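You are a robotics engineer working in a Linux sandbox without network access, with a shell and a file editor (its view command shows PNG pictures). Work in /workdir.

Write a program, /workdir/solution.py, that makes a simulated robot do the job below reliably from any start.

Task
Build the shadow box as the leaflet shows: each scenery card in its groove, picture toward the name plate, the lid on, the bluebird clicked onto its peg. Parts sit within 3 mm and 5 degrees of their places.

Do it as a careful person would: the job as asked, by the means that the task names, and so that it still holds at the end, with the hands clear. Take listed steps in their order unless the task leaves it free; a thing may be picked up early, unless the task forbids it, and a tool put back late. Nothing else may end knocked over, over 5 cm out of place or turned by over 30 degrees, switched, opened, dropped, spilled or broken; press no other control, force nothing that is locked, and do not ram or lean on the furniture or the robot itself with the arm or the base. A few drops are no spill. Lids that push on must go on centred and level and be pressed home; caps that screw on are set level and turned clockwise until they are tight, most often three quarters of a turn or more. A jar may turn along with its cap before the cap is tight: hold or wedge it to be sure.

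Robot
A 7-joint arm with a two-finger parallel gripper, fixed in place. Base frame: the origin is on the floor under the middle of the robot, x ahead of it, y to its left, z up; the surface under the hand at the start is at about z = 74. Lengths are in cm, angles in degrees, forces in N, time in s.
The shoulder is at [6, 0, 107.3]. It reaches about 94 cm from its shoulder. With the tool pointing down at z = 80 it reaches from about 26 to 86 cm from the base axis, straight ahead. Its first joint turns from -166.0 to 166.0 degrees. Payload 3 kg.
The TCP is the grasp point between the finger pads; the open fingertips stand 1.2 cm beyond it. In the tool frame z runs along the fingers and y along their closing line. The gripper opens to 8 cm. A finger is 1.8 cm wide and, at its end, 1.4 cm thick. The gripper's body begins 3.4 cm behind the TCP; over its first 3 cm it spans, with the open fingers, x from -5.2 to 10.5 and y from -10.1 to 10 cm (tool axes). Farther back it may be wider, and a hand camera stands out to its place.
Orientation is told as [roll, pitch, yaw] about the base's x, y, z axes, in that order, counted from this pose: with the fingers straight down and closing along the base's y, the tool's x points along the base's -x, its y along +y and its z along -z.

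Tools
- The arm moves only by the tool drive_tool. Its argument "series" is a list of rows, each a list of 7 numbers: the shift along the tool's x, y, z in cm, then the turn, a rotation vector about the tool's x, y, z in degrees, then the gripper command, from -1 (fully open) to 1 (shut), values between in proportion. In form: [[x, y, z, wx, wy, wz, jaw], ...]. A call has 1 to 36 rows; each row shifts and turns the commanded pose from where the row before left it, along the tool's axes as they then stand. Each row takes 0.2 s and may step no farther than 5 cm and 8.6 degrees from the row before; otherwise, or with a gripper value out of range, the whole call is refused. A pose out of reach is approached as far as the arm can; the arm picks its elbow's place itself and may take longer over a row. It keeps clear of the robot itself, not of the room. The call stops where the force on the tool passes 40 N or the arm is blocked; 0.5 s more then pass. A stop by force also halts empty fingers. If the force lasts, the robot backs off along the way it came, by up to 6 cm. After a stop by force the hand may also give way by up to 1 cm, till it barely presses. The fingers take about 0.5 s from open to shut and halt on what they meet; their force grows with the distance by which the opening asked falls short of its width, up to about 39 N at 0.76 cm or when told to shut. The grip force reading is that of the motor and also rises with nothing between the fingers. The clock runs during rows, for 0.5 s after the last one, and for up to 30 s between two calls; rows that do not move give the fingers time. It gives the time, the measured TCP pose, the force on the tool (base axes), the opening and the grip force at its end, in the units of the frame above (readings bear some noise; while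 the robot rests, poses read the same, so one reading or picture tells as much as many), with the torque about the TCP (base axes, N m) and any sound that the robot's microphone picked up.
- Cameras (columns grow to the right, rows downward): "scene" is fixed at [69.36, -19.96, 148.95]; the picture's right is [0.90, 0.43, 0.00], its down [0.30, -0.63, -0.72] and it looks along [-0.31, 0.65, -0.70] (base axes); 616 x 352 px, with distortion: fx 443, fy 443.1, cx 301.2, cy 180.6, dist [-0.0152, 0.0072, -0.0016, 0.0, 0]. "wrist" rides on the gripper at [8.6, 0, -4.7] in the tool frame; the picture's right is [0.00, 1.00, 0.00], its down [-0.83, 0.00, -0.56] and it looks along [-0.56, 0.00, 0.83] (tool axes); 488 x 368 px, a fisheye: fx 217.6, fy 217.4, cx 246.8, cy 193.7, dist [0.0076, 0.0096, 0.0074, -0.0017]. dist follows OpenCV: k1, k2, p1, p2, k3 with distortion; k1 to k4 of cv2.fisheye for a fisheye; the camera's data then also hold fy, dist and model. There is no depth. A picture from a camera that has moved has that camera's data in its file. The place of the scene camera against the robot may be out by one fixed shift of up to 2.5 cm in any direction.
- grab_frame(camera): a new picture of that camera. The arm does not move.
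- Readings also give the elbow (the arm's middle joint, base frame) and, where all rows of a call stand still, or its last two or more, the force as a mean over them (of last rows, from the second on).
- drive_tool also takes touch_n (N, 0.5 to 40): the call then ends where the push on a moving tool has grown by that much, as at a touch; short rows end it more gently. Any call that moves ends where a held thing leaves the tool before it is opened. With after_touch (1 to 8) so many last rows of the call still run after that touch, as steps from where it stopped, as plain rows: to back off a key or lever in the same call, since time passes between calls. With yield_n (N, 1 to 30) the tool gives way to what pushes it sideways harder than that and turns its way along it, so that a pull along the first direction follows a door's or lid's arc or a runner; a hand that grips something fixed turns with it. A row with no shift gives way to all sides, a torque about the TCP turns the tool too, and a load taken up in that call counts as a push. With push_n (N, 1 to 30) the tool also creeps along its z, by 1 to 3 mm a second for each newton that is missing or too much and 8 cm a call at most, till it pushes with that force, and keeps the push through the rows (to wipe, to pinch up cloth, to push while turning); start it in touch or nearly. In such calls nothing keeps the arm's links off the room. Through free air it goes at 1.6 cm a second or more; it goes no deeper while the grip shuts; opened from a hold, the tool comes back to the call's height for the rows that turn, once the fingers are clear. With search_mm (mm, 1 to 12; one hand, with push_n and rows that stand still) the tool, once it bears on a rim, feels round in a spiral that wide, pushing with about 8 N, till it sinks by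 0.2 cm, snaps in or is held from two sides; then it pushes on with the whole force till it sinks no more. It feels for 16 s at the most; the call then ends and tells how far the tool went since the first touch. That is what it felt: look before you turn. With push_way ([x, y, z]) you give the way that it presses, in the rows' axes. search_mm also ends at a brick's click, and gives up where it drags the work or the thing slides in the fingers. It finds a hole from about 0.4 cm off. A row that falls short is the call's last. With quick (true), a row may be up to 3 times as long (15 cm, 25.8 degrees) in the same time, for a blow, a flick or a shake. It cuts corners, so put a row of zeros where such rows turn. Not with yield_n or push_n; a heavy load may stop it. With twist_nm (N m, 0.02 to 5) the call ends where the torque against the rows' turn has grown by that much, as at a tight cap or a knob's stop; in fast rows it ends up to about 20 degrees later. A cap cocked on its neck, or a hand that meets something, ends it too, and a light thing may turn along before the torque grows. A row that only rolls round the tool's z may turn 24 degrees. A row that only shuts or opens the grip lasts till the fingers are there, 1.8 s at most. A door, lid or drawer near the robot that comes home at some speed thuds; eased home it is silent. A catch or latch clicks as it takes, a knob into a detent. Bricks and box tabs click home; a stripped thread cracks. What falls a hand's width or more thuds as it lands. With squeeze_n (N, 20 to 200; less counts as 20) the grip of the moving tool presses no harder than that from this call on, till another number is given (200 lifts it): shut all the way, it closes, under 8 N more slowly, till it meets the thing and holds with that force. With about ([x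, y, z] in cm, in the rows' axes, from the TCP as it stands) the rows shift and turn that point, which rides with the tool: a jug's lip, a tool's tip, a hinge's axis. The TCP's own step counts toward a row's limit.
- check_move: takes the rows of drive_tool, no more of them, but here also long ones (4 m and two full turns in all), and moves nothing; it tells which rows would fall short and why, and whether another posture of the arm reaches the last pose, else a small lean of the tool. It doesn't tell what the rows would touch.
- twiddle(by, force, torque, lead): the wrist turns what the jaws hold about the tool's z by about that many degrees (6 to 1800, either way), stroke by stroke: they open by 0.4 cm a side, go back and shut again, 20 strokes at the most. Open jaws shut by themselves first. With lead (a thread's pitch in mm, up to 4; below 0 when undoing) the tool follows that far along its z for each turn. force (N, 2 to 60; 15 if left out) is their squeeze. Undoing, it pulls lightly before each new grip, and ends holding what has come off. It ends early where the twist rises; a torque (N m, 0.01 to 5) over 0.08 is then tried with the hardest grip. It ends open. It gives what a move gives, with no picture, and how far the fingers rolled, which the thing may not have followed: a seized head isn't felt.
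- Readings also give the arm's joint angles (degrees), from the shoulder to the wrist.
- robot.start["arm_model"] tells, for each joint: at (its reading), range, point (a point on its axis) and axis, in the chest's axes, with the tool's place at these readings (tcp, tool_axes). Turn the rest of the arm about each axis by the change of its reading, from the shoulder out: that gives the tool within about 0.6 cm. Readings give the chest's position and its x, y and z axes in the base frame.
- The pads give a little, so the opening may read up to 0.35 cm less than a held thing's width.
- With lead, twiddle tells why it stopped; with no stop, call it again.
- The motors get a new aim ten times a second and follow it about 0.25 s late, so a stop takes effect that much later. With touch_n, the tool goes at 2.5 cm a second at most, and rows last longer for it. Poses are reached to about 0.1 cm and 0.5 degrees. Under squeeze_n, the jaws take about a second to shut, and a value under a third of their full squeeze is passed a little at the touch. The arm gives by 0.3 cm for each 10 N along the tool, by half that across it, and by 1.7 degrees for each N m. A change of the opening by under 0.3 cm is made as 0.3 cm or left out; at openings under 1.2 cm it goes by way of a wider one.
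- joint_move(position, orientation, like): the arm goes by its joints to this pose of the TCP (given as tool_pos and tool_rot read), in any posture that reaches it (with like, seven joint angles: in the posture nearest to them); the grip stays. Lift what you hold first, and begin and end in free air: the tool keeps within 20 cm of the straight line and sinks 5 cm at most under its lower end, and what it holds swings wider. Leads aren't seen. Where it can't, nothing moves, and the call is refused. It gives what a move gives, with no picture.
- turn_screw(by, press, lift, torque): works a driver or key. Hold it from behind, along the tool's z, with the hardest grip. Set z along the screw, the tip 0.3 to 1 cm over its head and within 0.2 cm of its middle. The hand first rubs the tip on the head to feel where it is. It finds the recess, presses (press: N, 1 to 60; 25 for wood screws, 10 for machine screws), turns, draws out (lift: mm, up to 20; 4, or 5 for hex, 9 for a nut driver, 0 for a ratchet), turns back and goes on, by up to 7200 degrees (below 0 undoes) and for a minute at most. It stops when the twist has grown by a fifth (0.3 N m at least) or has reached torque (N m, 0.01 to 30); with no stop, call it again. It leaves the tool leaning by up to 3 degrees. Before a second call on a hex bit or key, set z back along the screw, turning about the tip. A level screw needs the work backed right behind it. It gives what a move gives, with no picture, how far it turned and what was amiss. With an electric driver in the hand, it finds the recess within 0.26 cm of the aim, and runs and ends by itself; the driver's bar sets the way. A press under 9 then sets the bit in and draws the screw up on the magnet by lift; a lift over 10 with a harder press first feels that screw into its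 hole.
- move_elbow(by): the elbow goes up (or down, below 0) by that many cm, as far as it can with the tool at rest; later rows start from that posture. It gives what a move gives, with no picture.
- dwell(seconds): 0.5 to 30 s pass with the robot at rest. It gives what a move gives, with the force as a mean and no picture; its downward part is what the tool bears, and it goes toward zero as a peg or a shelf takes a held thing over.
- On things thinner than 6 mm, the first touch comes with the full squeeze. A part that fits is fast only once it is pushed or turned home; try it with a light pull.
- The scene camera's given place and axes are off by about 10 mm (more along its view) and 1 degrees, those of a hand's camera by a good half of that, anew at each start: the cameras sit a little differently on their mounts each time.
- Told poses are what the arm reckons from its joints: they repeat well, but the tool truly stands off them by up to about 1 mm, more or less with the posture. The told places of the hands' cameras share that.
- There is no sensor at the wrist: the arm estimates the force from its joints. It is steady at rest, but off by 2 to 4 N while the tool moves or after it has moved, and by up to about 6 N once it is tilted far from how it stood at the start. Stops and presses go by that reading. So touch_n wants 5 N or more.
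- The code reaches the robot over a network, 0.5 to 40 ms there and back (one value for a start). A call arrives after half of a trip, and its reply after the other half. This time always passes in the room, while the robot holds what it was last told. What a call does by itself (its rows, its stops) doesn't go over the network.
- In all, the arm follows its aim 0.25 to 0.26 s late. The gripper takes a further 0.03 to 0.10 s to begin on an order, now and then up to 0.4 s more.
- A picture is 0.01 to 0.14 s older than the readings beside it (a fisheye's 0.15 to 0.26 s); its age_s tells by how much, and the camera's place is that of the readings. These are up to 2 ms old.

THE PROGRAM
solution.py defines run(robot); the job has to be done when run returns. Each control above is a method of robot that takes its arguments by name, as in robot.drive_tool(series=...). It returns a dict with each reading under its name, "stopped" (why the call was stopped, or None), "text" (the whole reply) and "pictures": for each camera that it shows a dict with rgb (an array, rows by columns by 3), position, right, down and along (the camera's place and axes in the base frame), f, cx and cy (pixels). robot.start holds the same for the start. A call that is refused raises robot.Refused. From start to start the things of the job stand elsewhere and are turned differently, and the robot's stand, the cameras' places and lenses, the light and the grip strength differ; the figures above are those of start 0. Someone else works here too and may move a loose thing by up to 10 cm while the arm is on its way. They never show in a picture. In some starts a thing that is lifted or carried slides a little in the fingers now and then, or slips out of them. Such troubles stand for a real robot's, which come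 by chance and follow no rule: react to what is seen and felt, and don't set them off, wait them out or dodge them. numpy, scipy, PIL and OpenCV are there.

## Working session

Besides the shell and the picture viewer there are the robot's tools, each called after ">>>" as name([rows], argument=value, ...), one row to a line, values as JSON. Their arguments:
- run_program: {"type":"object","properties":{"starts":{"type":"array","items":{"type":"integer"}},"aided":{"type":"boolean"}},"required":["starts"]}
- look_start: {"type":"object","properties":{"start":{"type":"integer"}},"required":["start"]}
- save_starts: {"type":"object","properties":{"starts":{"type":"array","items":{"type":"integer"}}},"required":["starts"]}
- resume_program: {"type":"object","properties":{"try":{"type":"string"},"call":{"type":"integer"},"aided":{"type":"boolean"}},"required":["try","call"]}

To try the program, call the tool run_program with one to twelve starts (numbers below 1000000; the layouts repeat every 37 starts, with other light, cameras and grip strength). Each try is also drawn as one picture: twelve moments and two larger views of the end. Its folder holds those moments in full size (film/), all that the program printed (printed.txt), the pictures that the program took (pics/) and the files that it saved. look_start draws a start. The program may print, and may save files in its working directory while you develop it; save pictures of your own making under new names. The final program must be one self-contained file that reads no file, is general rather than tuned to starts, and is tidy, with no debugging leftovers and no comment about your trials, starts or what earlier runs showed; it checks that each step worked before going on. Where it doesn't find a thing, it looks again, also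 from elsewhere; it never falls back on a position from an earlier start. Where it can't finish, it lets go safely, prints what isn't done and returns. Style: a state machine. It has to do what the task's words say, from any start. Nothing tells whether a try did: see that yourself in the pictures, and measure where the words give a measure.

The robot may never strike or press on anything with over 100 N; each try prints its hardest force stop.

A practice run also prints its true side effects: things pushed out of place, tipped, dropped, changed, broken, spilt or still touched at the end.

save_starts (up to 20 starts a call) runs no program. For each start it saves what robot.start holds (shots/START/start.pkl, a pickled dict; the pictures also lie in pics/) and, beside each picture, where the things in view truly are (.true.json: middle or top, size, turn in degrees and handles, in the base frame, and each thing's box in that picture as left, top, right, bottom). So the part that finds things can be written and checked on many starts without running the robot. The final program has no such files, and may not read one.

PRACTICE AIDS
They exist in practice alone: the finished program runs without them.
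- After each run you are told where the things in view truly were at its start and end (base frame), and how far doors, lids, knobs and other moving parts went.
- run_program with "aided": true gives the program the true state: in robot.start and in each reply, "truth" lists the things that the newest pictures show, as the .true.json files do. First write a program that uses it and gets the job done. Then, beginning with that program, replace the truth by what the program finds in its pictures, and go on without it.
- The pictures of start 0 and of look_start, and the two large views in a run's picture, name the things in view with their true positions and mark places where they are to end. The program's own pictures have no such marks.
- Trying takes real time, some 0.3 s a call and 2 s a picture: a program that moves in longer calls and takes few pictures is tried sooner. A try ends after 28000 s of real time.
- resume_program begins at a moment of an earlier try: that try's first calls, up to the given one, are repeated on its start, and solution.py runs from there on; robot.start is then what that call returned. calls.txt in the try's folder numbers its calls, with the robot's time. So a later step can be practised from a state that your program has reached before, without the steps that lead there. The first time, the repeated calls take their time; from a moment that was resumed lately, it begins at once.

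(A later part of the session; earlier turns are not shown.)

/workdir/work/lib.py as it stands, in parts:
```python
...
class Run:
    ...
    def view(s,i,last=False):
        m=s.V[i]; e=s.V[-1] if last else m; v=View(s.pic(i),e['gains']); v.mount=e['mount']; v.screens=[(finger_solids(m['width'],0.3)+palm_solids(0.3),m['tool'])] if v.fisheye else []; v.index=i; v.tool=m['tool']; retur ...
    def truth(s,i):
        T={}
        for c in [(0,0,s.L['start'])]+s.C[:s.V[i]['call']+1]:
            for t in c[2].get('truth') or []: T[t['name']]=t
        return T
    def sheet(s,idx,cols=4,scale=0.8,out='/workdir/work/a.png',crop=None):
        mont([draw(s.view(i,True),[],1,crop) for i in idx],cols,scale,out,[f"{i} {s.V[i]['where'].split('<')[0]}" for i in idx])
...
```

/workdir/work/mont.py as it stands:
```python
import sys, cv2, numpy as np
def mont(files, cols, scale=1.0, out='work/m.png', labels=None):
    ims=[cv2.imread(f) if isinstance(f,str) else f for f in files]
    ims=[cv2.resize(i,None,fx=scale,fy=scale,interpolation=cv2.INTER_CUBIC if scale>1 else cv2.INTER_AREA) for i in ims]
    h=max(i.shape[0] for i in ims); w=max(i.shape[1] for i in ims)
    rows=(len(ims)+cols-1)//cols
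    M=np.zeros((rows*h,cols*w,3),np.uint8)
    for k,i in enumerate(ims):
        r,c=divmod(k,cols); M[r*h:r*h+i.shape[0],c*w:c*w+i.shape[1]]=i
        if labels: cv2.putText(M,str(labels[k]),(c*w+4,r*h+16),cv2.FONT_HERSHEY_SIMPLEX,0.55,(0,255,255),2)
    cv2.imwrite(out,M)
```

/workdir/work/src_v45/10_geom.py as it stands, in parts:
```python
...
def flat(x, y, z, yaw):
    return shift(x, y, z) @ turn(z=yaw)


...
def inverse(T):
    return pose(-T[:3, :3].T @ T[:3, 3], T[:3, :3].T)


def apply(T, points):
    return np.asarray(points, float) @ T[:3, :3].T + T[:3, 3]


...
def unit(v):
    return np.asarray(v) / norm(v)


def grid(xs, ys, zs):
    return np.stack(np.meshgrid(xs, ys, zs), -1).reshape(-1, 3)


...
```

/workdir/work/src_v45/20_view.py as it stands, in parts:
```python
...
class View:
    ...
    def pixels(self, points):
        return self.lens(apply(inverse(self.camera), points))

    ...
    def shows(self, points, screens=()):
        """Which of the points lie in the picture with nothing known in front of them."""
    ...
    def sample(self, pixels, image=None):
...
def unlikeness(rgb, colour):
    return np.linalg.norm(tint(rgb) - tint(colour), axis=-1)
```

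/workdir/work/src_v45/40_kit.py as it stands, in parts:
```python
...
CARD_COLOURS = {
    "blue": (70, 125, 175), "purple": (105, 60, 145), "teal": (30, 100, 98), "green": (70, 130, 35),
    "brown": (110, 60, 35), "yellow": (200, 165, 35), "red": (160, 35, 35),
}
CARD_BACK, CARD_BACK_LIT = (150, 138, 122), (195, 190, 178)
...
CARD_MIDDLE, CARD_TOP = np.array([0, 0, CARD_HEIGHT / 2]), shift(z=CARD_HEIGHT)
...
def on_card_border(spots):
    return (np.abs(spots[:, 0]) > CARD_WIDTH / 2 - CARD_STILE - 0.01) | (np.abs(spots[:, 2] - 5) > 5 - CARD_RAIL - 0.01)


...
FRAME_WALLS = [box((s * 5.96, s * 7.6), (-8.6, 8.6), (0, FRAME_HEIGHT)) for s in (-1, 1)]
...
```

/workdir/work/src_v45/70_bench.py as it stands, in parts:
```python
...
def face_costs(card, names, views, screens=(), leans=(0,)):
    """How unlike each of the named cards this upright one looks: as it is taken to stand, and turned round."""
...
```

>>> run_program(starts=[0,1,2,5,7,8,9,16], aided=true)

```text
start 0: the program ran to its end; ended at 197 s after 105 calls; force stops 0; side effects: none; picture: runs/046_start0/film.png
truly, at the start (base frame, cm): shadow box frame middle [41.5, 37.8, 80.7], turned -45.0 degrees; blue scenery card middle [24.1, 69.2, 79.9], turned -45.0 degrees; purple scenery card middle [25.5, 48.0, 79.9], turned -45.0 degrees; teal scenery card middle [14.2, 59.3, 79.9], turned -45.0 degrees; green scenery card middle [35.4, 57.9, 79.9], turned -45.0 degrees; brown scenery card middle [20.4, 42.9, 79.9], turned -45.0 degrees; yellow scenery card middle [19.1, 64.3, 79.9], turned -45.0 degrees; red scenery card middle [30.3, 52.8, 79.9], turned -45.0 degrees; shadow box lid middle [61.1, 25.5, 77.1], turned 26.0 degrees; wooden bluebird middle [44.6, 12.5, 75.8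], turned 47.0 degrees; shadow box project board middle [41.0, 37.4, 75.2], turned -45.0 degrees; shadow box leaflet middle [68.1, 54.3, 87.3], turned -35.0 degrees
truly, at the end (base frame, cm): shadow box frame middle [41.5, 37.8, 80.7], turned -45.0 degrees; blue scenery card middle [47.2, 43.6, 81.5], turned 135.0 degrees; purple scenery card middle [25.5, 48.0, 79.9], turned -45.0 degrees; teal scenery card middle [14.2, 59.3, 79.9], turned -45.0 degrees; green scenery card middle [35.4, 57.9, 79.9], turned -45.0 degrees; brown scenery card middle [20.4, 42.9, 79.9], turned -45.0 degrees; yellow scenery card middle [19.1, 64.3, 79.9], turned -45.0 degrees; red scenery card middle [30.3, 52.8, 79.9], turned -45.0 degrees; shadow box lid middle [61.1, 25.5, 77.1], turned 26.0 degrees; wooden bluebird middle [44.6, 12.5, 75.8], turned 47.0 degrees; shadow box project board middle [41.0, 37.4, 75.2], turned -45.0 degrees; shadow box leaflet middle [68.1, 54.3, 87.3], turned -35.0 degrees
Not done: purple, teal, green, brown, yellow, red, lid, bird
SETBACKS [('slot_card', 'blue', 'dropped on purpose'), ('check_card', 'blue', 'the card is not in its groove')] heard []
cpu 32 s, calls 105, views 30

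start 1: the program ran to its end; ended at 429 s after 232 calls; force stops 0; side effects: none; picture: runs/046_start1/film.png
truly, at the start (base frame, cm): shadow box frame middle [43.7, 54.3, 80.7], turned -135.0 degrees; blue scenery card middle [19.9, 80.0, 79.9], turned -44.0 degrees; purple scenery card middle [21.6, 58.8, 79.9], turned -44.0 degrees; teal scenery card middle [10.1, 69.9, 79.9], turned -44.0 degrees; green scenery card middle [31.4, 68.9, 79.9], turned -44.0 degrees; brown scenery card middle [16.7, 53.7, 79.9], turned -44.0 degrees; yellow scenery card middle [15.0, 75.0, 79.9], turned -44.0 degrees; red scenery card middle [26.4, 63.7, 79.9], turned -44.0 degrees; shadow box lid middle [53.8, 35.3, 77.1], turned -44.0 degrees; wooden bluebird middle [55.3, 11.6, 75.9], turned 137.0 degrees
truly, at the end (base frame, cm): shadow box frame middle [43.6, 54.3, 80.7], turned -135.0 degrees; blue scenery card middle [49.3, 48.6, 81.5], turned -135.0 degrees; purple scenery card middle [47.6, 50.3, 81.5], turned -135.0 degrees; teal scenery card middle [46.0, 52.1, 81.5], turned -135.0 degrees; green scenery card middle [44.3, 53.7, 81.5], turned -135.0 degrees; brown scenery card middle [42.6, 55.5, 81.5], turned -135.0 degrees; yellow scenery card middle [40.9, 57.1, 81.5], turned -135.0 degrees; red scenery card middle [39.2, 58.8, 81.5], turned -135.0 degrees; shadow box lid middle [53.8, 35.3, 77.1], turned -44.0 degrees; wooden bluebird middle [55.3, 11.6, 75.9], turned 137.0 degrees; shadow box project board middle [37.3, 48.4, 75.2], turned -44.0 degrees; shadow box leaflet middle [63.1, 67.9, 87.3], turned -35.0 degrees
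Not done: lid, bird
SETBACKS [('regrip_card', 'blue', 'dropped on purpose')] heard [('regrip_card', 'thud')]
cpu 34 s, calls 232, views 53

start 2: the program ran to its end; ended at 545 s after 291 calls; force stops 0; side effects: none; picture: runs/046_start2/film.png
truly, at the start (base frame, cm): shadow box frame middle [44.0, 49.5, 80.7], turned 55.0 degrees; blue scenery card middle [23.9, 78.0, 79.9], turned -48.0 degrees; purple scenery card middle [24.3, 56.8, 79.9], turned -48.0 degrees; teal scenery card middle [13.5, 68.7, 79.9], turned -48.0 degrees; green scenery card middle [34.7, 66.2, 79.9], turned -48.0 degrees; brown scenery card middle [18.9, 52.0, 79.9], turned -48.0 degrees; yellow scenery card middle [18.8, 73.4, 79.9], turned -48.0 degrees; red scenery card middle [29.3, 61.3, 79.9], turned -48.0 degrees; shadow box lid middle [54.8, 31.1, 77.1], turned -48.0 degrees; wooden bluebird middle [66.1, 18.1, 75.9], turned -114.0 degrees; shadow box project board middle [39.2, 45.4, 75.2], turned -48.0 degrees
truly, at the end (base frame, cm): shadow box frame middle [45.1, 51.6, 80.7], turned 52.0 degrees; blue scenery card middle [38.8, 56.6, 81.5], turned 52.0 degrees; purple scenery card middle [40.7, 55.1, 81.5], turned 52.0 degrees; teal scenery card middle [42.5, 53.7, 81.5], turned 52.0 degrees; green scenery card middle [44.5, 52.2, 81.5], turned 52.0 degrees; brown scenery card middle [46.3, 50.7, 81.5], turned 52.0 degrees; yellow scenery card middle [48.2, 49.2, 81.5], turned 52.0 degrees; red scenery card middle [50.1, 47.7, 81.5], turned 52.0 degrees; shadow box lid middle [55.0, 32.8, 77.1], turned -51.0 degrees; wooden bluebird middle [65.7, 19.2, 75.9], turned -117.0 degrees; shadow box project board middle [40.2, 47.9,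 75.2], turned -51.0 degrees; shadow box leaflet middle [64.5, 67.5, 87.3], turned -39.0 degrees
Not done: lid, bird
SETBACKS [('regrip_card', 'blue', 'dropped on purpose'), ('lift_card', 'blue', 'stopped in row 16: the held thing left the tool; the commanded pose is'), ('find_card', 'blue', 'the card is not in sight'), ('regrip_card', 'blue', 'the card does not stand on the mat')] heard [('regrip_card', 'thud')]
cpu 68 s, calls 291, views 74

start 5: the program ran to its end; ended at 635 s after 366 calls; force stops 0; side effects: none; picture: runs/046_start5/film.png
truly, at the start (base frame, cm): shadow box frame middle [42.5, 38.0, 80.7], turned 138.0 degrees; blue scenery card middle [31.4, 77.2, 79.9], turned -47.0 degrees; purple scenery card middle [31.9, 55.9, 79.9], turned -47.0 degrees; teal scenery card middle [21.1, 67.7, 79.9], turned -47.0 degrees; green scenery card middle [42.2, 65.4, 79.9], turned -47.0 degrees; brown scenery card middle [26.7, 51.1, 79.9], turned -47.0 degrees; yellow scenery card middle [26.3, 72.4, 79.9], turned -47.0 degrees; red scenery card middle [36.9, 60.5, 79.9], turned -47.0 degrees; shadow box lid middle [65.4, 31.3, 77.1], turned -45.0 degrees; wooden bluebird middle [70.7, 12.5, 75.9], turned 102.0 degrees; shadow box project board middle [47.0, 44.7, 75.2], turned -47.0 degrees; shadow box leaflet middle [66.7, 69.1, 87.3], turned -43.0 degrees
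truly, at the end (base frame, cm): shadow box frame middle [42.6, 38.1, 80.7], turned 137.0 degrees; blue scenery card middle [37.2, 32.1, 81.5], turned 137.0 degrees; purple scenery card middle [38.8, 33.9, 81.5], turned 137.0 degrees; teal scenery card middle [40.4, 35.6, 81.5], turned 137.0 degrees; green scenery card middle [42.0, 37.4, 81.5], turned 137.0 degrees; brown scenery card middle [43.6, 39.2, 81.5], turned 137.0 degrees; yellow scenery card middle [45.3, 40.9, 81.5], turned 137.0 degrees; red scenery card middle [46.9, 42.7, 81.5], turned 137.0 degrees; shadow box lid middle [65.6, 31.2, 77.1], turned -46.0 degrees; wooden bluebird middle [70.7, 12.4, 75.9], turned 102.0 degrees; shadow box project board middle [47.2, 44.7, 75.2], turned -48.0 degrees; shadow box leaflet middle [66.7, 69.1, 87.3], turned -43.0 degrees
Not done: lid, bird
SETBACKS [('regrip_card', 'blue', 'dropped on purpose'), ('slot_card', 'green', 'stopped in row 5: the held thing left the tool; the commanded pose is '), ('lay_card', 'green', 'stopped in row 4: the held thing left the tool; the commanded pose is '), ('lift_card', 'blue', 'a pose is out of reach'), ('recover', 'blue', 'the arm fell short of its aim'), ('recover', 'blue', 'a pose is out of reach')] heard []
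cpu 80 s, calls 366, views 79

start 7: the program ran to its end; ended at 499 s after 300 calls; force stops 0; side effects: none; picture: runs/046_start7/film.png
truly, at the start (base frame, cm): shadow box frame middle [43.3, 42.0, 80.7], turned -45.0 degrees; blue scenery card middle [25.8, 73.4, 79.9], turned -45.0 degrees; purple scenery card middle [27.3, 52.1, 79.9], turned -45.0 degrees; teal scenery card middle [15.9, 63.4, 79.9], turned -45.0 degrees; green scenery card middle [37.1, 62.1, 79.9], turned -45.0 degrees; brown scenery card middle [22.2, 47.1, 79.9], turned -45.0 degrees; yellow scenery card middle [20.9, 68.4, 79.9], turned -45.0 degrees; red scenery card middle [32.1, 57.0, 79.9], turned -45.0 degrees; shadow box lid middle [56.0, 26.9, 77.1], turned -44.0 degrees; wooden bluebird middle [59.6, 10.5, 75.9], turned -138.0 degrees
truly, at the end (base frame, cm): shadow box frame middle [43.3, 42.0, 80.7], turned -45.0 degrees; blue scenery card middle [29.1, 63.1, 76.6], turned -45.0 degrees; purple scenery card middle [47.4, 46.0, 81.5], turned -44.0 degrees; teal scenery card middle [45.7, 44.3, 81.5], turned -45.0 degrees; green scenery card middle [44.0, 42.6, 81.5], turned -44.0 degrees; brown scenery card middle [42.3, 41.0, 81.5], turned -45.0 degrees; yellow scenery card middle [40.5, 39.3, 81.5], turned -44.0 degrees; red scenery card middle [38.9, 37.6, 81.5], turned -45.0 degrees; shadow box lid middle [56.0, 26.9, 77.1], turned -44.0 degrees; wooden bluebird middle [59.6, 10.5, 75.9], turned -138.0 degrees; shadow box project board middle [42.9, 41.6, 75.2], turned -45.0 degrees
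Not done: blue, lid, bird
SETBACKS [('slot_card', 'blue', 'dropped on purpose'), ('slot_card', 'brown', 'the card does not go into its groove'), ('postpone_card', 'blue', 'there is no way to take the card'), ('postpone_card', 'blue', 'there is no way to take the card'), ('find_card', 'blue', 'a pose is out of reach'), ('postpone_card', 'blue', 'there is no way to take the card')] heard [('slot_card', 'thud')]
cpu 63 s, calls 300, views 77

start 8: the program ran to its end; ended at 418 s after 235 calls; force stops 0; side effects: none; picture: runs/046_start8/film.png
truly, at the start (base frame, cm): shadow box frame middle [34.2, 50.7, 80.7], turned -47.0 degrees; blue scenery card middle [18.2, 82.8, 79.9], turned -47.0 degrees; purple scenery card middle [18.7, 61.5, 79.9], turned -47.0 degrees; teal scenery card middle [7.9, 73.3, 79.9], turned -47.0 degrees; green scenery card middle [29.0, 71.0, 79.9], turned -47.0 degrees; brown scenery card middle [13.4, 56.7, 79.9], turned -47.0 degrees; yellow scenery card middle [13.0, 78.1, 79.9], turned -47.0 degrees; red scenery card middle [23.7, 66.1, 79.9], turned -47.0 degrees; shadow box lid middle [46.1, 34.1, 77.1], turned -58.0 degrees; wooden bluebird middle [59.5, 21.0, 75.9], turned 143.0 degrees; shadow box project board middle [33.8, 50.3, 75.2], turned -47.0 degrees
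truly, at the end (base frame, cm): shadow box frame middle [34.4, 50.6, 80.7], turned -48.0 degrees; blue scenery card middle [40.3, 56.1, 81.5], turned -48.0 degrees; purple scenery card middle [38.5, 54.4, 81.5], turned -48.0 degrees; teal scenery card middle [36.8, 52.9, 81.5], turned -48.0 degrees; green scenery card middle [35.0, 51.3, 81.5], turned -48.0 degrees; brown scenery card middle [33.2, 49.6, 81.5], turned -48.0 degrees; yellow scenery card middle [31.4, 48.0, 81.5], turned -48.0 degrees; red scenery card middle [29.8, 46.4, 81.5], turned -48.0 degrees; shadow box lid middle [46.1, 34.1, 77.1], turned -58.0 degrees; wooden bluebird middle [59.5, 21.0, 75.9], turned 143.0 degrees; shadow box project board middle [33.8, 50.3, 75.2], turned -47.0 degrees; shadow box leaflet middle [57.9, 71.7, 87.3], turned -36.0 degrees
Not done: lid, bird
SETBACKS [('regrip_card', 'blue', 'dropped on purpose')] heard [('regrip_card', 'thud')]
cpu 37 s, calls 235, views 55

start 9: the program ran to its end; ended at 440 s after 263 calls; force stops 0; side effects: none; picture: runs/046_start9/film.png
truly, at the start (base frame, cm): shadow box frame middle [28.1, 52.7, 80.7], turned -45.0 degrees; blue scenery card middle [10.9, 84.2, 79.9], turned -45.0 degrees; purple scenery card middle [12.2, 63.0, 79.9], turned -45.0 degrees; teal scenery card middle [0.9, 74.3, 79.9], turned -45.0 degrees; green scenery card middle [22.1, 72.8, 79.9], turned -45.0 degrees; brown scenery card middle [7.1, 57.9, 79.9], turned -45.0 degrees; yellow scenery card middle [5.9, 79.3, 79.9], turned -45.0 degrees; red scenery card middle [17.0, 67.8, 79.9], turned -45.0 degrees; shadow box lid middle [43.9, 38.8, 77.1], turned -45.0 degrees; wooden bluebird middle [28.2, 28.9, 75.6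], turned -73.0 degrees; shadow box project board middle [27.7, 52.3, 75.2], turned -45.0 degrees; shadow box leaflet middle [54.9, 67.7, 87.3], turned -50.0 degrees
truly, at the end (base frame, cm): shadow box frame middle [28.1, 52.7, 80.7], turned -45.0 degrees; blue scenery card middle [-4.3, 66.0, 75.0], turned -32.0 degrees; purple scenery card middle [32.2, 56.8, 81.5], turned -45.0 degrees; teal scenery card middle [30.4, 55.0, 81.5], turned -45.0 degrees; green scenery card middle [28.8, 53.3, 81.5], turned -45.0 degrees; brown scenery card middle [27.0, 51.6, 81.5], turned -45.0 degrees; yellow scenery card middle [25.3, 49.9, 81.5], turned -45.0 degrees; red scenery card middle [23.6, 48.3, 81.5], turned -45.0 degrees; shadow box lid middle [43.9, 38.8, 77.1], turned -45.0 degrees; wooden bluebird middle [28.1, 28.9, 75.6], turned -72.0 degrees
Not done: blue, lid, bird
SETBACKS [('regrip_card', 'blue', 'dropped on purpose'), ('postpone_card', 'blue', 'there is no way to take the card'), ('postpone_card', 'blue', 'there is no way to take the card'), ('postpone_card', 'blue', 'there is no way to take the card'), ('postpone_card', 'blue', 'there is no way to take the card')] heard [('regrip_card', 'thud')]
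cpu 55 s, calls 263, views 72

start 16: the program ran to its end; ended at 545 s after 316 calls; force stops 0; side effects: none; picture: runs/046_start16/film.png
truly, at the start (base frame, cm): shadow box frame middle [29.5, 41.9, 80.7], turned -47.0 degrees; blue scenery card middle [15.0, 82.4, 79.9], turned -42.0 degrees; purple scenery card middle [17.3, 61.2, 79.9], turned -42.0 degrees; teal scenery card middle [5.5, 72.0, 79.9], turned -42.0 degrees; green scenery card middle [26.8, 71.6, 79.9], turned -42.0 degrees; brown scenery card middle [12.5, 55.9, 79.9], turned -42.0 degrees; yellow scenery card middle [10.3, 77.2, 79.9], turned -42.0 degrees; red scenery card middle [21.9, 66.2, 79.9], turned -42.0 degrees; shadow box lid middle [52.5, 38.8, 77.1], turned -47.0 degrees; wooden bluebird middle [40.6, 28.0, 75.9], turned 94.0 degrees
truly, at the end (base frame, cm): shadow box frame middle [29.5, 42.0, 80.7], turned -47.0 degrees; blue scenery card middle [35.3, 47.6, 81.5], turned -47.0 degrees; purple scenery card middle [33.6, 45.9, 81.5], turned -47.0 degrees; teal scenery card middle [31.8, 44.3, 81.5], turned -47.0 degrees; green scenery card middle [30.1, 42.6, 81.5], turned -47.0 degrees; brown scenery card middle [28.3, 41.0, 81.5], turned -47.0 degrees; yellow scenery card middle [26.6, 39.4, 81.5], turned -47.0 degrees; red scenery card middle [24.9, 37.7, 81.5], turned -47.0 degrees; shadow box lid middle [52.5, 38.8, 77.1], turned -47.0 degrees; wooden bluebird middle [40.6, 28.0, 75.9], turned 94.0 degrees; shadow box project board middle [33.4, 51.3, 75.2], turned -42.0 degrees
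Not done: lid, bird
SETBACKS [('regrip_card', 'blue', 'dropped on purpose'), ('find_card', 'blue', 'the card is not in sight'), ('find_card', 'blue', 'the card is not in sight')] heard [('regrip_card', 'thud')]
cpu 98 s, calls 316, views 88
```

```bash
cd /workdir; grep -v "^#" runs/046_start0/trace.txt | sed -n '/recover/,$p' | grep -v "fit FRAME\|fit BOARD\|fit LID" | cut -c1-220 | head -70; sed -n '/^def search_card/,$p' src/50_match.py
```

```text
== [3] recover blue @34
== [4] find_card blue @44
  fit whole blue v[16, 17] fit_loose_card<sight_card<close_sighting at [27.31 72.36 76.31] yaw -44.82 lean 90.02 moved [ 0.06  1.47  0.44  0.02  0.28 -0.75] score 0.47 n 368
  fit whole blue v[16, 17] fit_loose_card<sight_card<close_sighting at [27.3  72.32 76.47] yaw -45.09 lean 90.80 moved [ 0.02  0.16  0.04  0.78 -0.26  0.85] score 0.48 n 368
  fit whole blue v[16, 17] fit_loose_card<sight_card<close_sighting at [24.14 69.25 75.29] yaw 134.79 lean 2.07 moved [ 0.01 -0.17  0.42 -0.87 -1.88 -0.25] score 0.69 n 435
  fit whole blue v[16, 17] fit_loose_card<sight_card<close_sighting at [24.13 69.25 75.33] yaw 134.80 lean 2.13 moved [ 0.    0.    0.05 -0.03 -0.05  0.01] score 0.69 n 435
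  fit whole blue v[16, 17] fit_loose_card<sight_card<close_sighting at [23.51 69.95 74.73] yaw 134.33 lean 4.19 moved [-0.55 -0.22 -0.13 -0.7   4.13 -0.67] score 0.63 n 453
  fit whole blue v[16, 17] fit_loose_card<sight_card<close_sighting at [23.79 69.63 74.91] yaw 134.36 lean 3.07 moved [-0.44  0.01  0.15 -0.01 -1.15  0.02] score 0.67 n 448
  fit whole blue v[16, 17] fit_loose_card<sight_card<close_sighting at [25.05 68.3  75.55] yaw 134.66 lean 1.35 moved [ 0.19 -0.14  0.69 -1.03 -0.87 -0.38] score 0.56 n 434
  fit whole blue v[16, 17] fit_loose_card<sight_card<close_sighting at [24.65 68.7  75.65] yaw 135.01 lean 3.13 moved [ 0.58  0.    0.09 -0.08 -2.06  0.32] score 0.60 n 434
  fit whole blue v[16, 17] fit_loose_card<sight_card<close_sighting at [23.03 70.46 74.62] yaw 134.42 lean 4.00 moved [-1.35 -0.24 -0.24 -0.72  3.94 -0.58] score 0.59 n 456
  fit whole blue v[16, 17] fit_loose_card<sight_card<close_sighting at [23.41 70.05 74.67] yaw 134.37 lean 4.11 moved [-0.56  0.01  0.01  0.02  0.11 -0.05] score 0.62 n 453
  fit whole blue v[16, 17] fit_loose_card<sight_card<close_sighting at [26.16 67.15 75.84] yaw 134.50 lean 1.24 moved [ 0.1  -0.11  0.97 -1.16 -0.44 -0.53] score 0.69 n 388
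  fit whole blue v[16, 17] fit_loose_card<sight_card<close_sighting at [26.16 67.15 75.84] yaw 134.49 lean 1.23 moved [-0.    0.    0.    0.01  0.   -0.  ] score 0.69 n 388
  fit whole blue v[16, 17] fit_loose_card<sight_card<close_sighting at [18.1  64.68 75.46] yaw -42.21 lean 3.67 moved [ 0.45 -0.33  0.6  -3.67 -0.24  2.76] score 0.26 n 312
  fit whole blue v[16, 17] fit_loose_card<sight_card<close_sighting at [18.21 64.53 75.81] yaw -41.79 lean 4.89 moved [ 0.18 -0.06  0.35 -1.22  0.22  0.43] score 0.26 n 341
  fit whole blue v[16, 17] fit_loose_card<sight_card<close_sighting at [19.68 62.65 74.98] yaw -46.29 lean 6.38 moved [ 0.   -0.65  0.12 -5.27  3.58 -1.15] score 0.32 n 312
  fit whole blue v[16, 17] fit_loose_card<sight_card<close_sighting at [19.34 62.97 75.47] yaw -47.92 lean 11.35 moved [-0.5  -0.06  0.45 -0.74  6.11 -1.01] score 0.31 n 300
  fit whole blue v[16, 17] fit_loose_card<sight_card<close_sighting at [16.72 64.96 74.3 ] yaw -41.83 lean 10.18 moved [ 0.78 -1.11 -0.56 -6.34 -7.96  2.69] score 0.23 n 141
  fit whole blue v[16, 17] fit_loose_card<sight_card<close_sighting at [17.09 65.49 74.16] yaw -40.48 lean 8.89 moved [-0.1   0.65 -0.06  4.46 -0.9   1.27] score 0.28 n 202
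  fit whole blue v[16, 17] fit_loose_card<sight_card<close_sighting at [20.74 62.59 75.07] yaw -46.80 lean 6.00 moved [-0.7   0.06  0.21 -1.36  5.84 -1.74] score 0.34 n 379
  fit whole blue v[16, 17] fit_loose_card<sight_card<close_sighting at [20.2  62.74 75.37] yaw -47.26 lean 8.99 moved [-0.51 -0.3   0.24 -2.03  2.47 -0.36] score 0.35 n 339
  fit whole blue v[16, 17] fit_loose_card<sight_card<close_sighting at [ 9.96 54.91 81.61] yaw -45.57 lean 69.50 moved [-0.39 -1.29  1.01 -3.54  1.77  1.24] score 0.36 n 356
  fit whole blue v[16, 17] fit_loose_card<sight_card<close_sighting at [ 9.9  54.9  81.57] yaw -44.94 lean 68.73 moved [-0.04 -0.05  0.03 -0.77  0.41  0.7 ] score 0.36 n 353
  fit whole blue v[16, 17] fit_loose_card<sight_card<close_sighting at [10.84 54.23 81.73] yaw -43.51 lean 76.57 moved [-0.28 -0.78  0.79 -3.53  4.02  1.22] score 0.32 n 340
  fit whole blue v[16, 17] fit_loose_card<sight_card<close_sighting at [10.81 54.2  81.69] yaw -43.21 lean 75.91 moved [-0.   -0.05  0.03 -0.65  0.21  0.4 ] score 0.32 n 337
  fit whole blue v[16, 17] fit_loose_card<sight_card<close_sighting at [12.4  59.99 82.64] yaw -34.07 lean 55.30 moved [-0.63 -0.55  0.48 -3.88  8.03  1.2 ] score 0.14 n 270
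  fit whole blue v[16, 17] fit_loose_card<sight_card<close_sighting at [11.76 60.02 82.63] yaw -32.14 lean 58.66 moved [-0.54 -0.11  0.33  4.05  2.62 -0.49] score 0.14 n 256
  fit whole blue v[16, 17] fit_loose_card<sight_card<close_sighting at [19.39 75.59 81.21] yaw -137.52 lean 33.64 moved [ 0.3  -0.24 -0.16 -3.61  0.66 -3.06] score 0.29 n 325
  fit whole blue v[16, 17] fit_loose_card<sight_card<close_sighting at [18.88 75.8  80.97] yaw -141.52 lean 31.79 moved [ 0.24 -0.55  0.08 -1.81 -0.61 -4.36] score 0.29 n 323
  fit whole blue v[16, 17] fit_loose_card<sight_card<close_sighting at [17.49 77.5  79.93] yaw -139.55 lean 6.91 moved [ 0.54  0.29 -0.01 -0.88  3.38 -2.89] score 0.18 n 355
  fit whole blue v[16, 17] fit_loose_card<sight_card<close_sighting at [17.67 77.3  80.06] yaw -136.48 lean 6.58 moved [-0.02  0.28  0.1   0.02 -1.23  3.23] score 0.18 n 354
  fit whole blue v[16, 17] fit_loose_card<sight_card<close_sighting at [19.65 74.62 81.64] yaw -147.45 lean 39.29 moved [ 0.11 -0.02 -0.16 -0.79  3.68 -2.07] score 0.29 n 331
  fit whole blue v[16, 17] fit_loose_card<sight_card<close_sighting at [19.35 74.72 81.5 ] yaw -149.18 lean 40.02 moved [ 0.21 -0.26  0.06  0.83 -0.49 -1.81] score 0.27 n 364
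  fit whole blue v[16, 17] fit_loose_card<sight_card<close_sighting at [17.2  78.46 79.51] yaw -147.11 lean 7.55 moved [ 0.14 -0.02 -0.07 -2.92  5.06 -5.11] score 0.15 n 365
  fit whole blue v[16, 17] fit_loose_card<sight_card<close_sighting at [17.12 77.99 79.65] yaw -148.48 lean 7.08 moved [ 0.31  0.37  0.14 -2.55  0.67 -1.4 ] score 0.17 n 383
  fit whole blue v[16, 17] fit_loose_card<sight_card<close_sighting at [18.86 75.9  80.93] yaw -141.53 lean 28.39 moved [ 0.38 -0.3  -0.1  -3.53  0.87 -4.23] score 0.26 n 362
  fit whole blue v[16, 17] fit_loose_card<sight_card<close_sighting at [18.73 75.93 80.86] yaw -142.61 lean 28.67 moved [ 0.09 -0.12  0.    0.3  -0.15 -1.15] score 0.30 n 322
== [5] lift_card blue @50
== [6] slot_card blue @60
  fit held v[18] fit_line<fit_held_card<fit_held_card at [50.06 40.66 89.58] yaw -45.16 lean 0.15 moved [ 0.    0.11  0.    0.16  0.   -0.21] score 0.40 n 285
  fit held v[18] fit_line<fit_held_card<fit_held_card at [51.93 38.7  88.69] yaw -44.69 lean 0.07 moved [ 0.   -0.06  0.   -0.09  0.    0.48] score 0.74 n 285
   HELD [ 2.71  0.04 -0.9   0.07 -0.    0.27] 0.74
== [7] regrip_card blue @62
== [8] slot_card blue @70
  fit held v[19] fit_line<fit_held_card<fit_held_card at [50.1  40.72 89.7 ] yaw -44.65 lean 0.07 moved [ 0.    0.03  0.    0.13  0.   -0.05] score 0.70 n 285
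  fit held v[19] fit_line<fit_held_card<fit_held_card at [50.1  40.72 89.77] yaw -44.64 lean 0.08 moved [ 0.    0.    0.   -0.02  0.    0.01] score 0.71 n 285
   HELD [-0.01  0.03  0.06  0.11 -0.   -0.04] 0.71
== [9] check_card blue @79
  fit blue v[21] check_card at [47.14 43.54 76.64] yaw -44.99 lean 0.08 moved [-0.04  0.01  0.17 -0.06 -0.06  0.03] score 0.95 n 138
  fit blue v[22] check_card at [47.17 43.48 76.73] yaw -44.98 lean 0.04 moved [ 0.02 -0.    0.26  0.03  0.02  0.05] score 0.92 n 127
  fit blue v[23] check_card at [47.13 43.54 76.6 ] yaw -45.01 lean 0.10 moved [-0.05  0.01  0.14 -0.07 -0.07  0.02] score 0.89 n 138
!! SETBACK check_card blue the card is not in its groove
blue: the card is not in its groove
== [10] recover blue @85
== [11] find_card blue @94
  fit whole blue v[27, 28, 29] fit_loose_card<sight_card<close_sighting at [47.   43.4  76.71] yaw -45.37 lean 1.90 moved [-0.04 -0.18  0.24 -1.28  1.4  -0.33] score 0.59 n 353
  fit whole blue v[27, 28, 29] fit_loose_card<sight_card<close_sighting at [47.01 43.39 76.71] yaw -45.35 lean 1.85 moved [ 0.01  0.    0.    0.01 -0.06  0.02] score 0.59 n 348
  fit whole blue v[27, 28, 29] fit_loose_card<sight_card<close_sighting at [47.02 43.38 76.72] yaw -45.31 lean 1.80 moved [-0.07 -0.2   0.25 -1.3   1.25 -0.28] score 0.60 n 348
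  fit whole blue v[27, 28, 29] fit_loose_card<sight_card<close_sighting at [47.02 43.39 76.72] yaw -45.33 lean 1.83 moved [-0.01  0.    0.    0.01  0.06 -0.02] score 0.60 n 348
  fit whole blue v[27, 28, 29] fit_loose_card<sight_card<close_sighting at [45.25 42.76 78.5 ] yaw -52.10 lean 4.51 moved [-0.89  0.51  2.03 -0.9   4.42 -7.04] score 0.25 n 440
  fit whole blue v[27, 28, 29] fit_loose_card<sight_card<close_sighting at [45.3  42.75 78.67] yaw -52.39 lean 4.25 moved [ 0.03  0.03  0.18  0.23 -0.21 -0.29] score 0.26 n 444
  fit whole blue v[27, 28, 29] fit_loose_card<sight_card<close_sighting at [43.41 40.23 77.28] yaw -46.99 lean 8.87 moved [-0.39 -0.19  0.81 -4.36 -7.72 -2.26] score 0.22 n 427
  fit whole blue v[27, 28, 29] fit_loose_card<sight_card<close_sighting at [43.46 40.48 77.17] yaw -50.18 lean 2.03 moved [-0.16  0.22 -0.08  2.05  7.38 -2.79] score 0.17 n 393
  fit whole blue v[27, 28, 29] fit_loose_card<sight_card<close_sighting at [41.74 38.87 76.06] yaw -48.96 lean 0.54 moved [-0.62  0.07 -0.4  -0.46  0.29 -3.95] score 0.20 n 271
  fit whole blue v[27, 28, 29] fit_loose_card<sight_card<close_sighting at [41.95 39.09 75.91] yaw -51.52 lean 0.68 moved [-0.03  0.3  -0.16  0.1   0.3  -2.55] score 0.18 n 269
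  fit whole blue v[27, 28, 29] fit_loose_card<sight_card<close_sighting at [38.54 40.81 78.49] yaw 45.05 lean 97.26 moved [ 0.47  0.86  0.74  9.57 -0.9   0.71] score 0.52 n 504
  fit whole blue v[27, 28, 29] fit_loose_card<sight_card<close_sighting at [45.55 33.79 77.19] yaw -134.99 lean 82.37 moved [ 0.   -0.04 -0.01 -0.36 -0.04 -0.  ] score 0.52 n 503
  fit whole blue v[27, 28, 29] fit_loose_card<sight_card<close_sighting at [38.54 40.81 78.49] yaw 45.04 lean 97.27 moved [ 0.42  0.85  0.73  9.25  0.46 -0.51] score 0.52 n 504
  fit whole blue v[27, 28, 29] fit_loose_card<sight_card<close_sighting at [45.55 33.79 77.19] yaw -134.99 lean 82.38 moved [-0.   -0.03 -0.01 -0.34 -0.02 -0.03] score 0.52 n 503
def search_card(colour, views, board, spot, screens):
    """Likely poses of a card that lies or leans anyhow near the spot: random ones, bred for a good match."""
    cell, count, kept, random = 0.5, 3000, 80, np.random.default_rng(len(views))
    span, levels = np.arange(-22, 22, cell), np.arange(-1.5, 15, cell)
    points = grid(span, span, levels) + (*spot[:2], board[2, 3])
    votes = np.mean([view.sample(view.pixels(points), card_evidence(view, colour, board, screens))
                     * view.shows(points, screens) for view in views], axis=0)
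    votes[np.any(np.abs(apply(inverse(board), points)[:, :2]) > (52, 22), axis=1)] = 0
    field = np.pad(votes.reshape(len(span), len(span), -1).transpose(1, 0, 2), 1)
    odds = np.exp(8 * votes.astype(float))

    probes = grid(np.arange(-7, 7.1), 0, np.arange(-0.6, 11, 0.93))
    solid = inside(pierced_card(colour), probes)
    hazy = (colour == "blue") & (np.abs(probes[:, 0]) < 5.5) & (np.abs(probes[:, 2] - 3.5) < 2.5)  # pale as the mat
    probes, solid = probes[~hazy] - CARD_MIDDLE, solid[~hazy]
    weights = np.where(solid, 1 / solid.sum(), -0.6 / (~solid).sum())

    out = []
    for tip, scatter in ((90, 6), (90, 6), (90, 20), (90, 50), (45, 15), (45, 15), (10, 10), (10, 10)):
        turns = Rotation.from_rotvec(random.choice((-tip, tip), (count, 1)) * (1, 0, 0), degrees=True)
        turns = Rotation.from_rotvec(random.uniform(0, 360, (count, 1)) * UP, degrees=True) * turns
        turns = Rotation.from_rotvec(random.normal(0, scatter, (count, 3)) * (1, 1, 0), degrees=True) * turns
        places = points[random.choice(len(points), count, p=odds / odds.sum())]
        places = places - turns.apply(random.choice(probes[solid], count))
        for spread in np.geomspace(1.5, 0.15, 15):
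            cells = (probes @ turns.as_matrix().transpose(0, 2, 1) + places[:, None] - points[0]) / cell + 1.5
            cells = np.clip(cells.astype(int), 0, np.array(field.shape) - 1)
            parents = np.tile(np.argsort(-field[tuple(cells.transpose(2, 0, 1))] @ weights)[:kept], 11)
            noise = random.normal(0, spread, (len(parents), 6))
            noise[:kept] = 0
            places = places[parents] + noise[:, :3]
            turns = Rotation.from_rotvec(10 * noise[:, 3:], degrees=True) * turns[parents]
        out.append(pose(places[0], turns[0].as_matrix()) @ pose(-CARD_MIDDLE))
    return out


def right_way_round(colour, card, before, views, screens):
    """Of the four poses with this outline, the one that the card's face and scenery bear out.

    Where they tell little, it is the one that is the right way up and has turned least from before.
    """
    probes = grid(np.linspace(-6, 6, 31), 0, np.linspace(0.65, 9.35, 26))
    border, solid = on_card_border(probes), inside(pierced_card(colour), probes)
    telling = solid != solid.reshape(31, 26)[::-1, ::-1].ravel()

    def merit(place):
        total, weight = 0, 0.3
        for view in views:
            points = apply(place, probes)
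            rgb, seen = view.sample(view.pixels(points)), view.shows(points, screens)
            if np.sum(seen & border) > 20:
                facing = -unit(apply(inverse(place), view.eye) - CARD_MIDDLE)[1]
                face = np.median(rgb[seen & border], axis=0)
                coloured = np.clip(5 * (unlikeness(face, CARD_BACK_LIT) - unlikeness(face, CARD_COLOURS[colour])), -1, 1)
                alike = np.clip(1 - np.linalg.norm(rgb - face, axis=1) / 70, 0, 1)
                scenery = np.sum((alike * (2 * solid - 1))[seen & telling]) / (np.sum(seen & telling) + 10)
                total, weight = total + facing * coloured + 3 * abs(facing) * scenery, weight + abs(facing)
        return total / weight + 0.15 * place[:3, 0] @ before[:3, 0] + 0.3 * place[2, 2]

    middle = card @ pose(CARD_MIDDLE)
    return max([card, *(middle @ turn(*axis) @ pose(-CARD_MIDDLE) for axis in 180 * np.eye(3))], key=merit)


def fit_loose_card(colour, start, before, views, screens):
    for _ in range(2):
        start = right_way_round(colour, start, before, views, screens)
        seen = fit(WHOLE_CARD_SHAPES[colour], start, views, (1, 1, 1, 8, 8, 8), (6, 4, 3, 2, 2), screens)
        start = seen.pose
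    return seen._replace(score=seen.score * min(seen.count / 300, 1))
```

```bash
cd /workdir; cat work/lib.py | head -70; sed -n '/^def tint/,/^def fit(/p' src/*.py | head -60; grep -n "CARD_COLOURS\|CARD_BACK" src/40_kit.py
```

```text
import os,sys,pickle,json,glob,time
sys.path.insert(0,'/workdir/work')
for _f in sorted(glob.glob('/workdir/src/*.py')): exec(compile(open(_f).read(),_f,'exec'))
from mont import mont
np.set_printoptions(suppress=True,linewidth=200,precision=2)
def draw(v,items,scale=2,crop=None,gamma=0.75):
    im=(255*np.clip(v.rgb[:,:,::-1]/255,0,1)**gamma).astype(np.uint8); im=cv2.resize(im,None,fx=scale,fy=scale,interpolation=cv2.INTER_CUBIC)
    for sh,T in items:
        P=apply(T,sh.spots[sh.visible(apply(inverse(T),v.eye))]); P=P[v.shows(P)]
        for u in v.pixels(P): cv2.circle(im,tuple(np.round(((u+0.5)*scale-0.5)*8).astype(int)),6,(0,0,255),-1,cv2.LINE_AA,3)
    if crop: im=im[crop[1]*scale:crop[3]*scale,crop[0]*scale:crop[2]*scale]
    return im
def start_truth(i):
    T={}
    for c in ('scene','wrist'):
        for t in json.load(open(f'/workdir/shots/{i%37}/pics/000_{c}.true.json'))['things']: T[t['name']]=t
    bl=T['blue scenery card']; T['B']=flat(*bl['centre'][:2],74.9,bl['yaw'])@shift(34.5,-10.5)
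    return T
class Run:
    def __init__(s,name):
        d=sorted(glob.glob(f'/workdir/runs/{name}')+glob.glob(f'/workdir/runs/{name}_*'))[0]; s.dir=d; s.L=pickle.load(open(d+'/log.pkl','rb')); s.V=s.L['views']; s.F=s.L['fits']; s.C=s.L['calls']
    def pic(s,i):
        p=dict(list(s.C[s.V[i]['call']][2]['pictures'].values())[0]); p['rgb']=cv2.imdecode(p['rgb'],1); return p
    def view(s,i,last=False):
        m=s.V[i]; e=s.V[-1] if last else m; v=View(s.pic(i),e['gains']); v.mount=e['mount']; v.screens=[(finger_solids(m['width'],0.3)+palm_solids(0.3),m['tool'])] if v.fisheye else []; v.index=i; v.tool=m['tool']; return v
    def truth(s,i):
        T={}
        for c in [(0,0,s.L['start'])]+s.C[:s.V[i]['call']+1]:
            for t in c[2].get('truth') or []: T[t['name']]=t
        return T
    def sheet(s,idx,cols=4,scale=0.8,out='/workdir/work/a.png',crop=None):
        mont([draw(s.view(i,True),[],1,crop) for i in idx],cols,scale,out,[f"{i} {s.V[i]['where'].split('<')[0]}" for i in idx])
def tool_of(r): return pose(r['tool_pos'],Rotation.from_euler('xyz',r['tool_rot'],degrees=True).as_matrix()@DOWN)
def cmd_errors(r,first=0,last=999):
    aim=tool_of(r.L['start'])
    for n,(name,k,out,w) in enumerate(r.C):
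        if name!='drive_tool': continue
        a0=aim
        for row in k['series']: aim=aim@nudge(np.array(row[:6]))
        T=tool_of(out)
        if out['stopped']: aim=T
        if first<=n<=last: print(n+1,w[:22].ljust(22),'move',difference(a0,aim).round(2),'err',difference(aim,T).round(2),np.array(out['joint angles']))
def tint(rgb):
    """Colour as two log ratios and a lightly weighted brightness, so that shade counts little."""
    r, g, b = np.moveaxis(np.log(np.asarray(rgb, np.float32) + 12), -1, 0)
    return np.stack([r - g, b - g, 0.1 * (r + g + b)], -1)


def unlikeness(rgb, colour):
    return np.linalg.norm(tint(rgb) - tint(colour), axis=-1)


# ---------------------------------------------------------------- shapes


class Solid:
    """A convex prism: a polygon drawn out along one axis."""

    def __init__(self, polygon, axis, low, high, colour=(0, 0, 0)):
        polygon = np.asarray(polygon, float)
        n = len(polygon)
        self.colour = colour
        self.corners = np.vstack([np.insert(polygon, axis, level, axis=1) for level in (low, high)])
        step = np.roll(polygon, -1, 0) - polygon
        outward = np.c_[step[:, 1], -step[:, 0]] / np.linalg.norm(step, axis=1)[:, None]
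        outward *= np.sign(np.sum(outward * (polygon - polygon.mean(0)), 1))[:, None]
        self.normals = np.vstack([np.insert(outward, axis, 0, axis=1), -np.eye(3)[axis], np.eye(3)[axis]])
        self.offsets = np.r_[np.sum(outward * polygon, 1), -low, high]
        i, j = np.arange(n), (np.arange(n) + 1) % n
        self.edges = np.r_[np.c_[i, j], np.c_[i + n, j + n], np.c_[j, j + n]]
        self.faces = np.r_[np.c_[i, 0 * i + n], np.c_[i, 0 * i + n + 1], np.c_[i, j]]
        self.colours = np.tile(np.array(colour, float), (n + 2, 1))

    def coat(self, direction, colour):
        """Gives the face that looks in this direction a colour of its own."""
        self.colours[self.normals @ direction > 0.99] = colour
        return self

    def span(self, eye, offsets):
        """Where the lines eye + t * offsets enter and leave the solid, and the face of entry."""
        slope = self.normals @ offsets.T
        slope[np.abs(slope) < 1e-9] = 1e-9
        t = (self.offsets - self.normals @ eye)[:, None] / slope
        entries = np.where(slope < 0, t, -np.inf)
        return entries.max(0), np.where(slope > 0, t, np.inf).min(0), entries.argmax(0)


def box(x, y, z, colour=(0, 0, 0)):
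    x, y, z = sorted(x), sorted(y), sorted(z)
    return Solid([(x[0], y[0]), (x[1], y[0]), (x[1], y[1]), (x[0], y[1])], 2, z[0], z[1], colour)


def cylinder(radius, low, high, colour, sides):
    angles = np.linspace(0, 2 * np.pi, sides, endpoint=False)
    return Solid(radius * np.c_[np.cos(angles), np.sin(angles)], 2, low, high, colour)


def corners_of(solids):
    return np.vstack([solid.corners for solid in solids])


def inside(solids, points):
6:CARD_COLOURS = {
10:CARD_BACK, CARD_BACK_LIT = (150, 138, 122), (195, 190, 178)
45:    return box((-x, x), (y - half, y + half), (z, z + CARD_HEIGHT), CARD_COLOURS[colour]).coat((0, 1, 0), CARD_BACK)
68:    solids = [box(across, (-half, half), up, CARD_COLOURS[colour]) for across, up in spans]
69:    solids += [Solid(outline, 1, -half, half, CARD_COLOURS[colour]) for outline in SCENERY[colour]]
70:    return [solid.coat((0, 1, 0), CARD_BACK_LIT) for solid in solids]
```

```bash
cd /workdir/work; cat > /tmp/a.py <<'EOF'
import sys; sys.path.insert(0,'/workdir/work')
from lib import *
r=Run('046_start0'); r.sheet([16,17,21,27,28,29],3,1.0)
print([ (t['centre'],t['yaw']) for t in [r.truth(17)['blue scenery card']]], r.truth(17)['blue scenery card'])
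EOF
python3 /tmp/a.py; sed -n 1,12p ../src/40_kit.py
```

```text
[([24.2, 69.1, 79.9], -45.0)] {'name': 'blue scenery card', 'centre': [24.2, 69.1, 79.9], 'size': [13.0, 0.2, 10.0], 'yaw': -45.0, 'tilt': 0, 'foot_top_z': [74.9, 84.9]}

# ---------------------------------------------------------------- the kit and the hand

# The leaflet's order, from the back groove to the one at the name plate.
CARDS = ("blue", "purple", "teal", "green", "brown", "yellow", "red")
CARD_COLOURS = {
    "blue": (70, 125, 175), "purple": (105, 60, 145), "teal": (30, 100, 98), "green": (70, 130, 35),
    "brown": (110, 60, 35), "yellow": (200, 165, 35), "red": (160, 35, 35),
}
CARD_BACK, CARD_BACK_LIT = (150, 138, 122), (195, 190, 178)
MAT, TABLE, WOOD, WALNUT = (100, 112, 120), (220, 192, 135), (195, 160, 105), (115, 78, 58)
CREAM, BRASS, SHADOW = (205, 200, 180), (205, 185, 100), (48, 38, 24)
```

View /workdir/work/a.png

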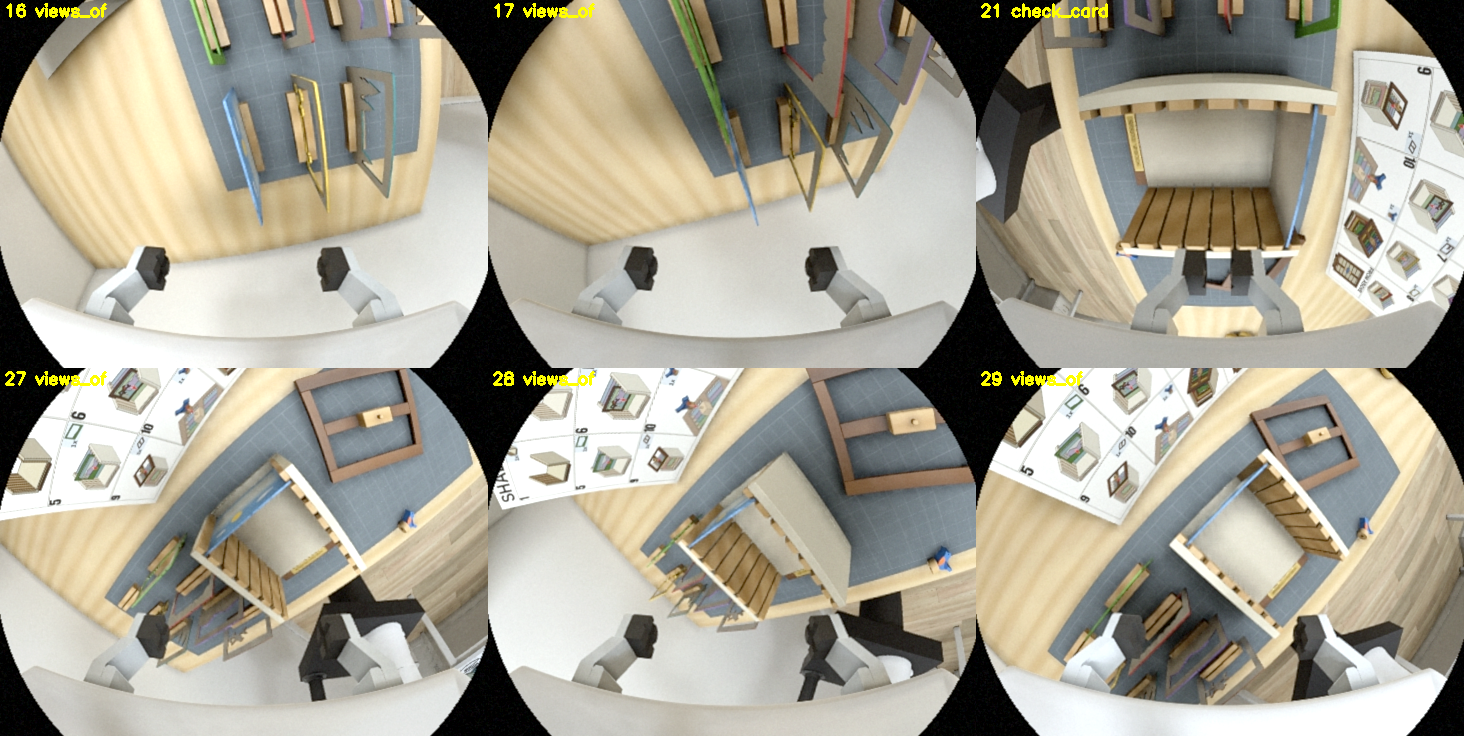

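```bash
cd /workdir/work; cat t35.py | head -30; cat > /tmp/a.py <<'EOF'
import sys; sys.path.insert(0,'/workdir/work')
from lib import *
r=Run('046_start0')
for idx,card in (([16,17],flat(24.2,69.1,74.9,-45)),([27,28,29],flat(47.2,43.6,76.5,135)),([21,22,23],flat(47.2,43.6,76.5,135))):
    for i in idx:
        v=r.view(i); probes = grid(np.linspace(-6, 6, 31), 0, np.linspace(0.65, 9.35, 26)); b=on_card_border(probes)
        P=apply(card,probes); rgb=v.sample(v.pixels(P)); seen=v.shows(P,[(FRAME_WALLS,r.V[i]['frame'])])
        face=np.median(rgb[seen&b],axis=0)
        print(i,'facing',round(-unit(apply(inverse(card),v.eye)-CARD_MIDDLE)[1],2),face,(seen&b).sum(),round(unlikeness(face,CARD_BACK_LIT),2),round(unlikeness(face,CARD_COLOURS['blue']),2), face_costs(card,['blue'],[v])[:,0])
EOF
python3 /tmp/a.py; cd ..; grep -l "SETBACK check_card" runs/0[34]*/trace.txt | tr '\n' ' '
```

```text
from t34 import *
def job_at(r,k):
    name,n,blob=r.L['states'][k]; snap=pickle.loads(blob)
    job=Job.__new__(Job); arm=Arm.__new__(Arm); bench=Bench.__new__(Bench)
    vars(job).update({'tried':[],'jammed':False,**snap['job']},arm=arm,bench=bench); vars(arm).update(snap['arm'],reading=[c[2] for c in r.C[:n] if 'joint angles' in c[2]][-1]); vars(bench).update(snap['bench'],arm=arm)
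    L=snap['load']; bench.load=[] if not L else [card_solid(L)] if L in CARDS else LID.solids if L=='lid' else BIRD.solids
    arm.manages=lambda poses: True
    return job
if __name__=='__main__':
    for name in ('024_start6','024_start12','024_start13','024_start0'):
        r=Run(name); a=[]
        for n,k,out,w in r.C:
            if n=='drive_tool':
                J,A=joints(r,out['joint angles']); T=tool_of(out); x,y,_=apply(inverse(T),J[0]+20*UP); c=apply(inverse(T),J[5]+4*A[5]); a.append(wrap(np.degrees(np.arctan2(c[1],c[0])-np.arctan2(y,x))))
        print(name,np.percentile(a,[0,5,50,95,100]))
        k=[s[0] for s in r.L['states']].index('pinch_bird'); job=job_at(r,k); arm,bench=job.arm,job.bench
        print(' bird',apply(inverse(bench.board),bench.bird[:3,3]),yaw_of(bench.bird),lean_of(bench.bird))
        for g in bird_pinches(bench.bird,bench.board):
            if standing(g.held) is not None:
                print('  ',round(g.cost,1),round(lean_of(g.tool@FLIP)),'room',np.round([bench.room(whole_hand(g.opening),shift(z=z)@g.tool,'bird') for z in (0,5,10)],1),'roll',round(arm.roll(g.tool)),'stretch',round(arm.stretch(g.tool)))
        n=r.L['states'][k][1]
        for c in r.C[n:n+4]:
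            if c[0]=='check_move': print('  ',c[2]['text'][:250])
16 facing 0.11 [110.63 123.59 142.  ] 212 0.25 0.45 [0. 0.]
17 facing 0.04 [ 86.51  94.92 107.49] 212 0.27 0.48 [0. 0.]
27 facing 0.23 [73.   93.69 96.86] 165 0.33 0.42 [0.25 0.48]
28 facing 0.09 [ 92.26 117.02 129.06] 105 0.32 0.37 [0. 0.]
29 facing 0.05 [105.6  127.16 129.1 ] 186 0.24 0.46 [0. 0.]
21 facing -0.28 [86.6  78.58 64.37] 156 0.28 0.78 [0.11 0.68]
22 facing -0.19 [97.3  92.24 78.1 ] 153 0.22 0.73 [0. 0.]
23 facing -0.36 [89.85 81.76 65.7 ] 155 0.28 0.78 [0.09 0.69]
runs/031_start9/trace.txt runs/046_start0/trace.txt 
```

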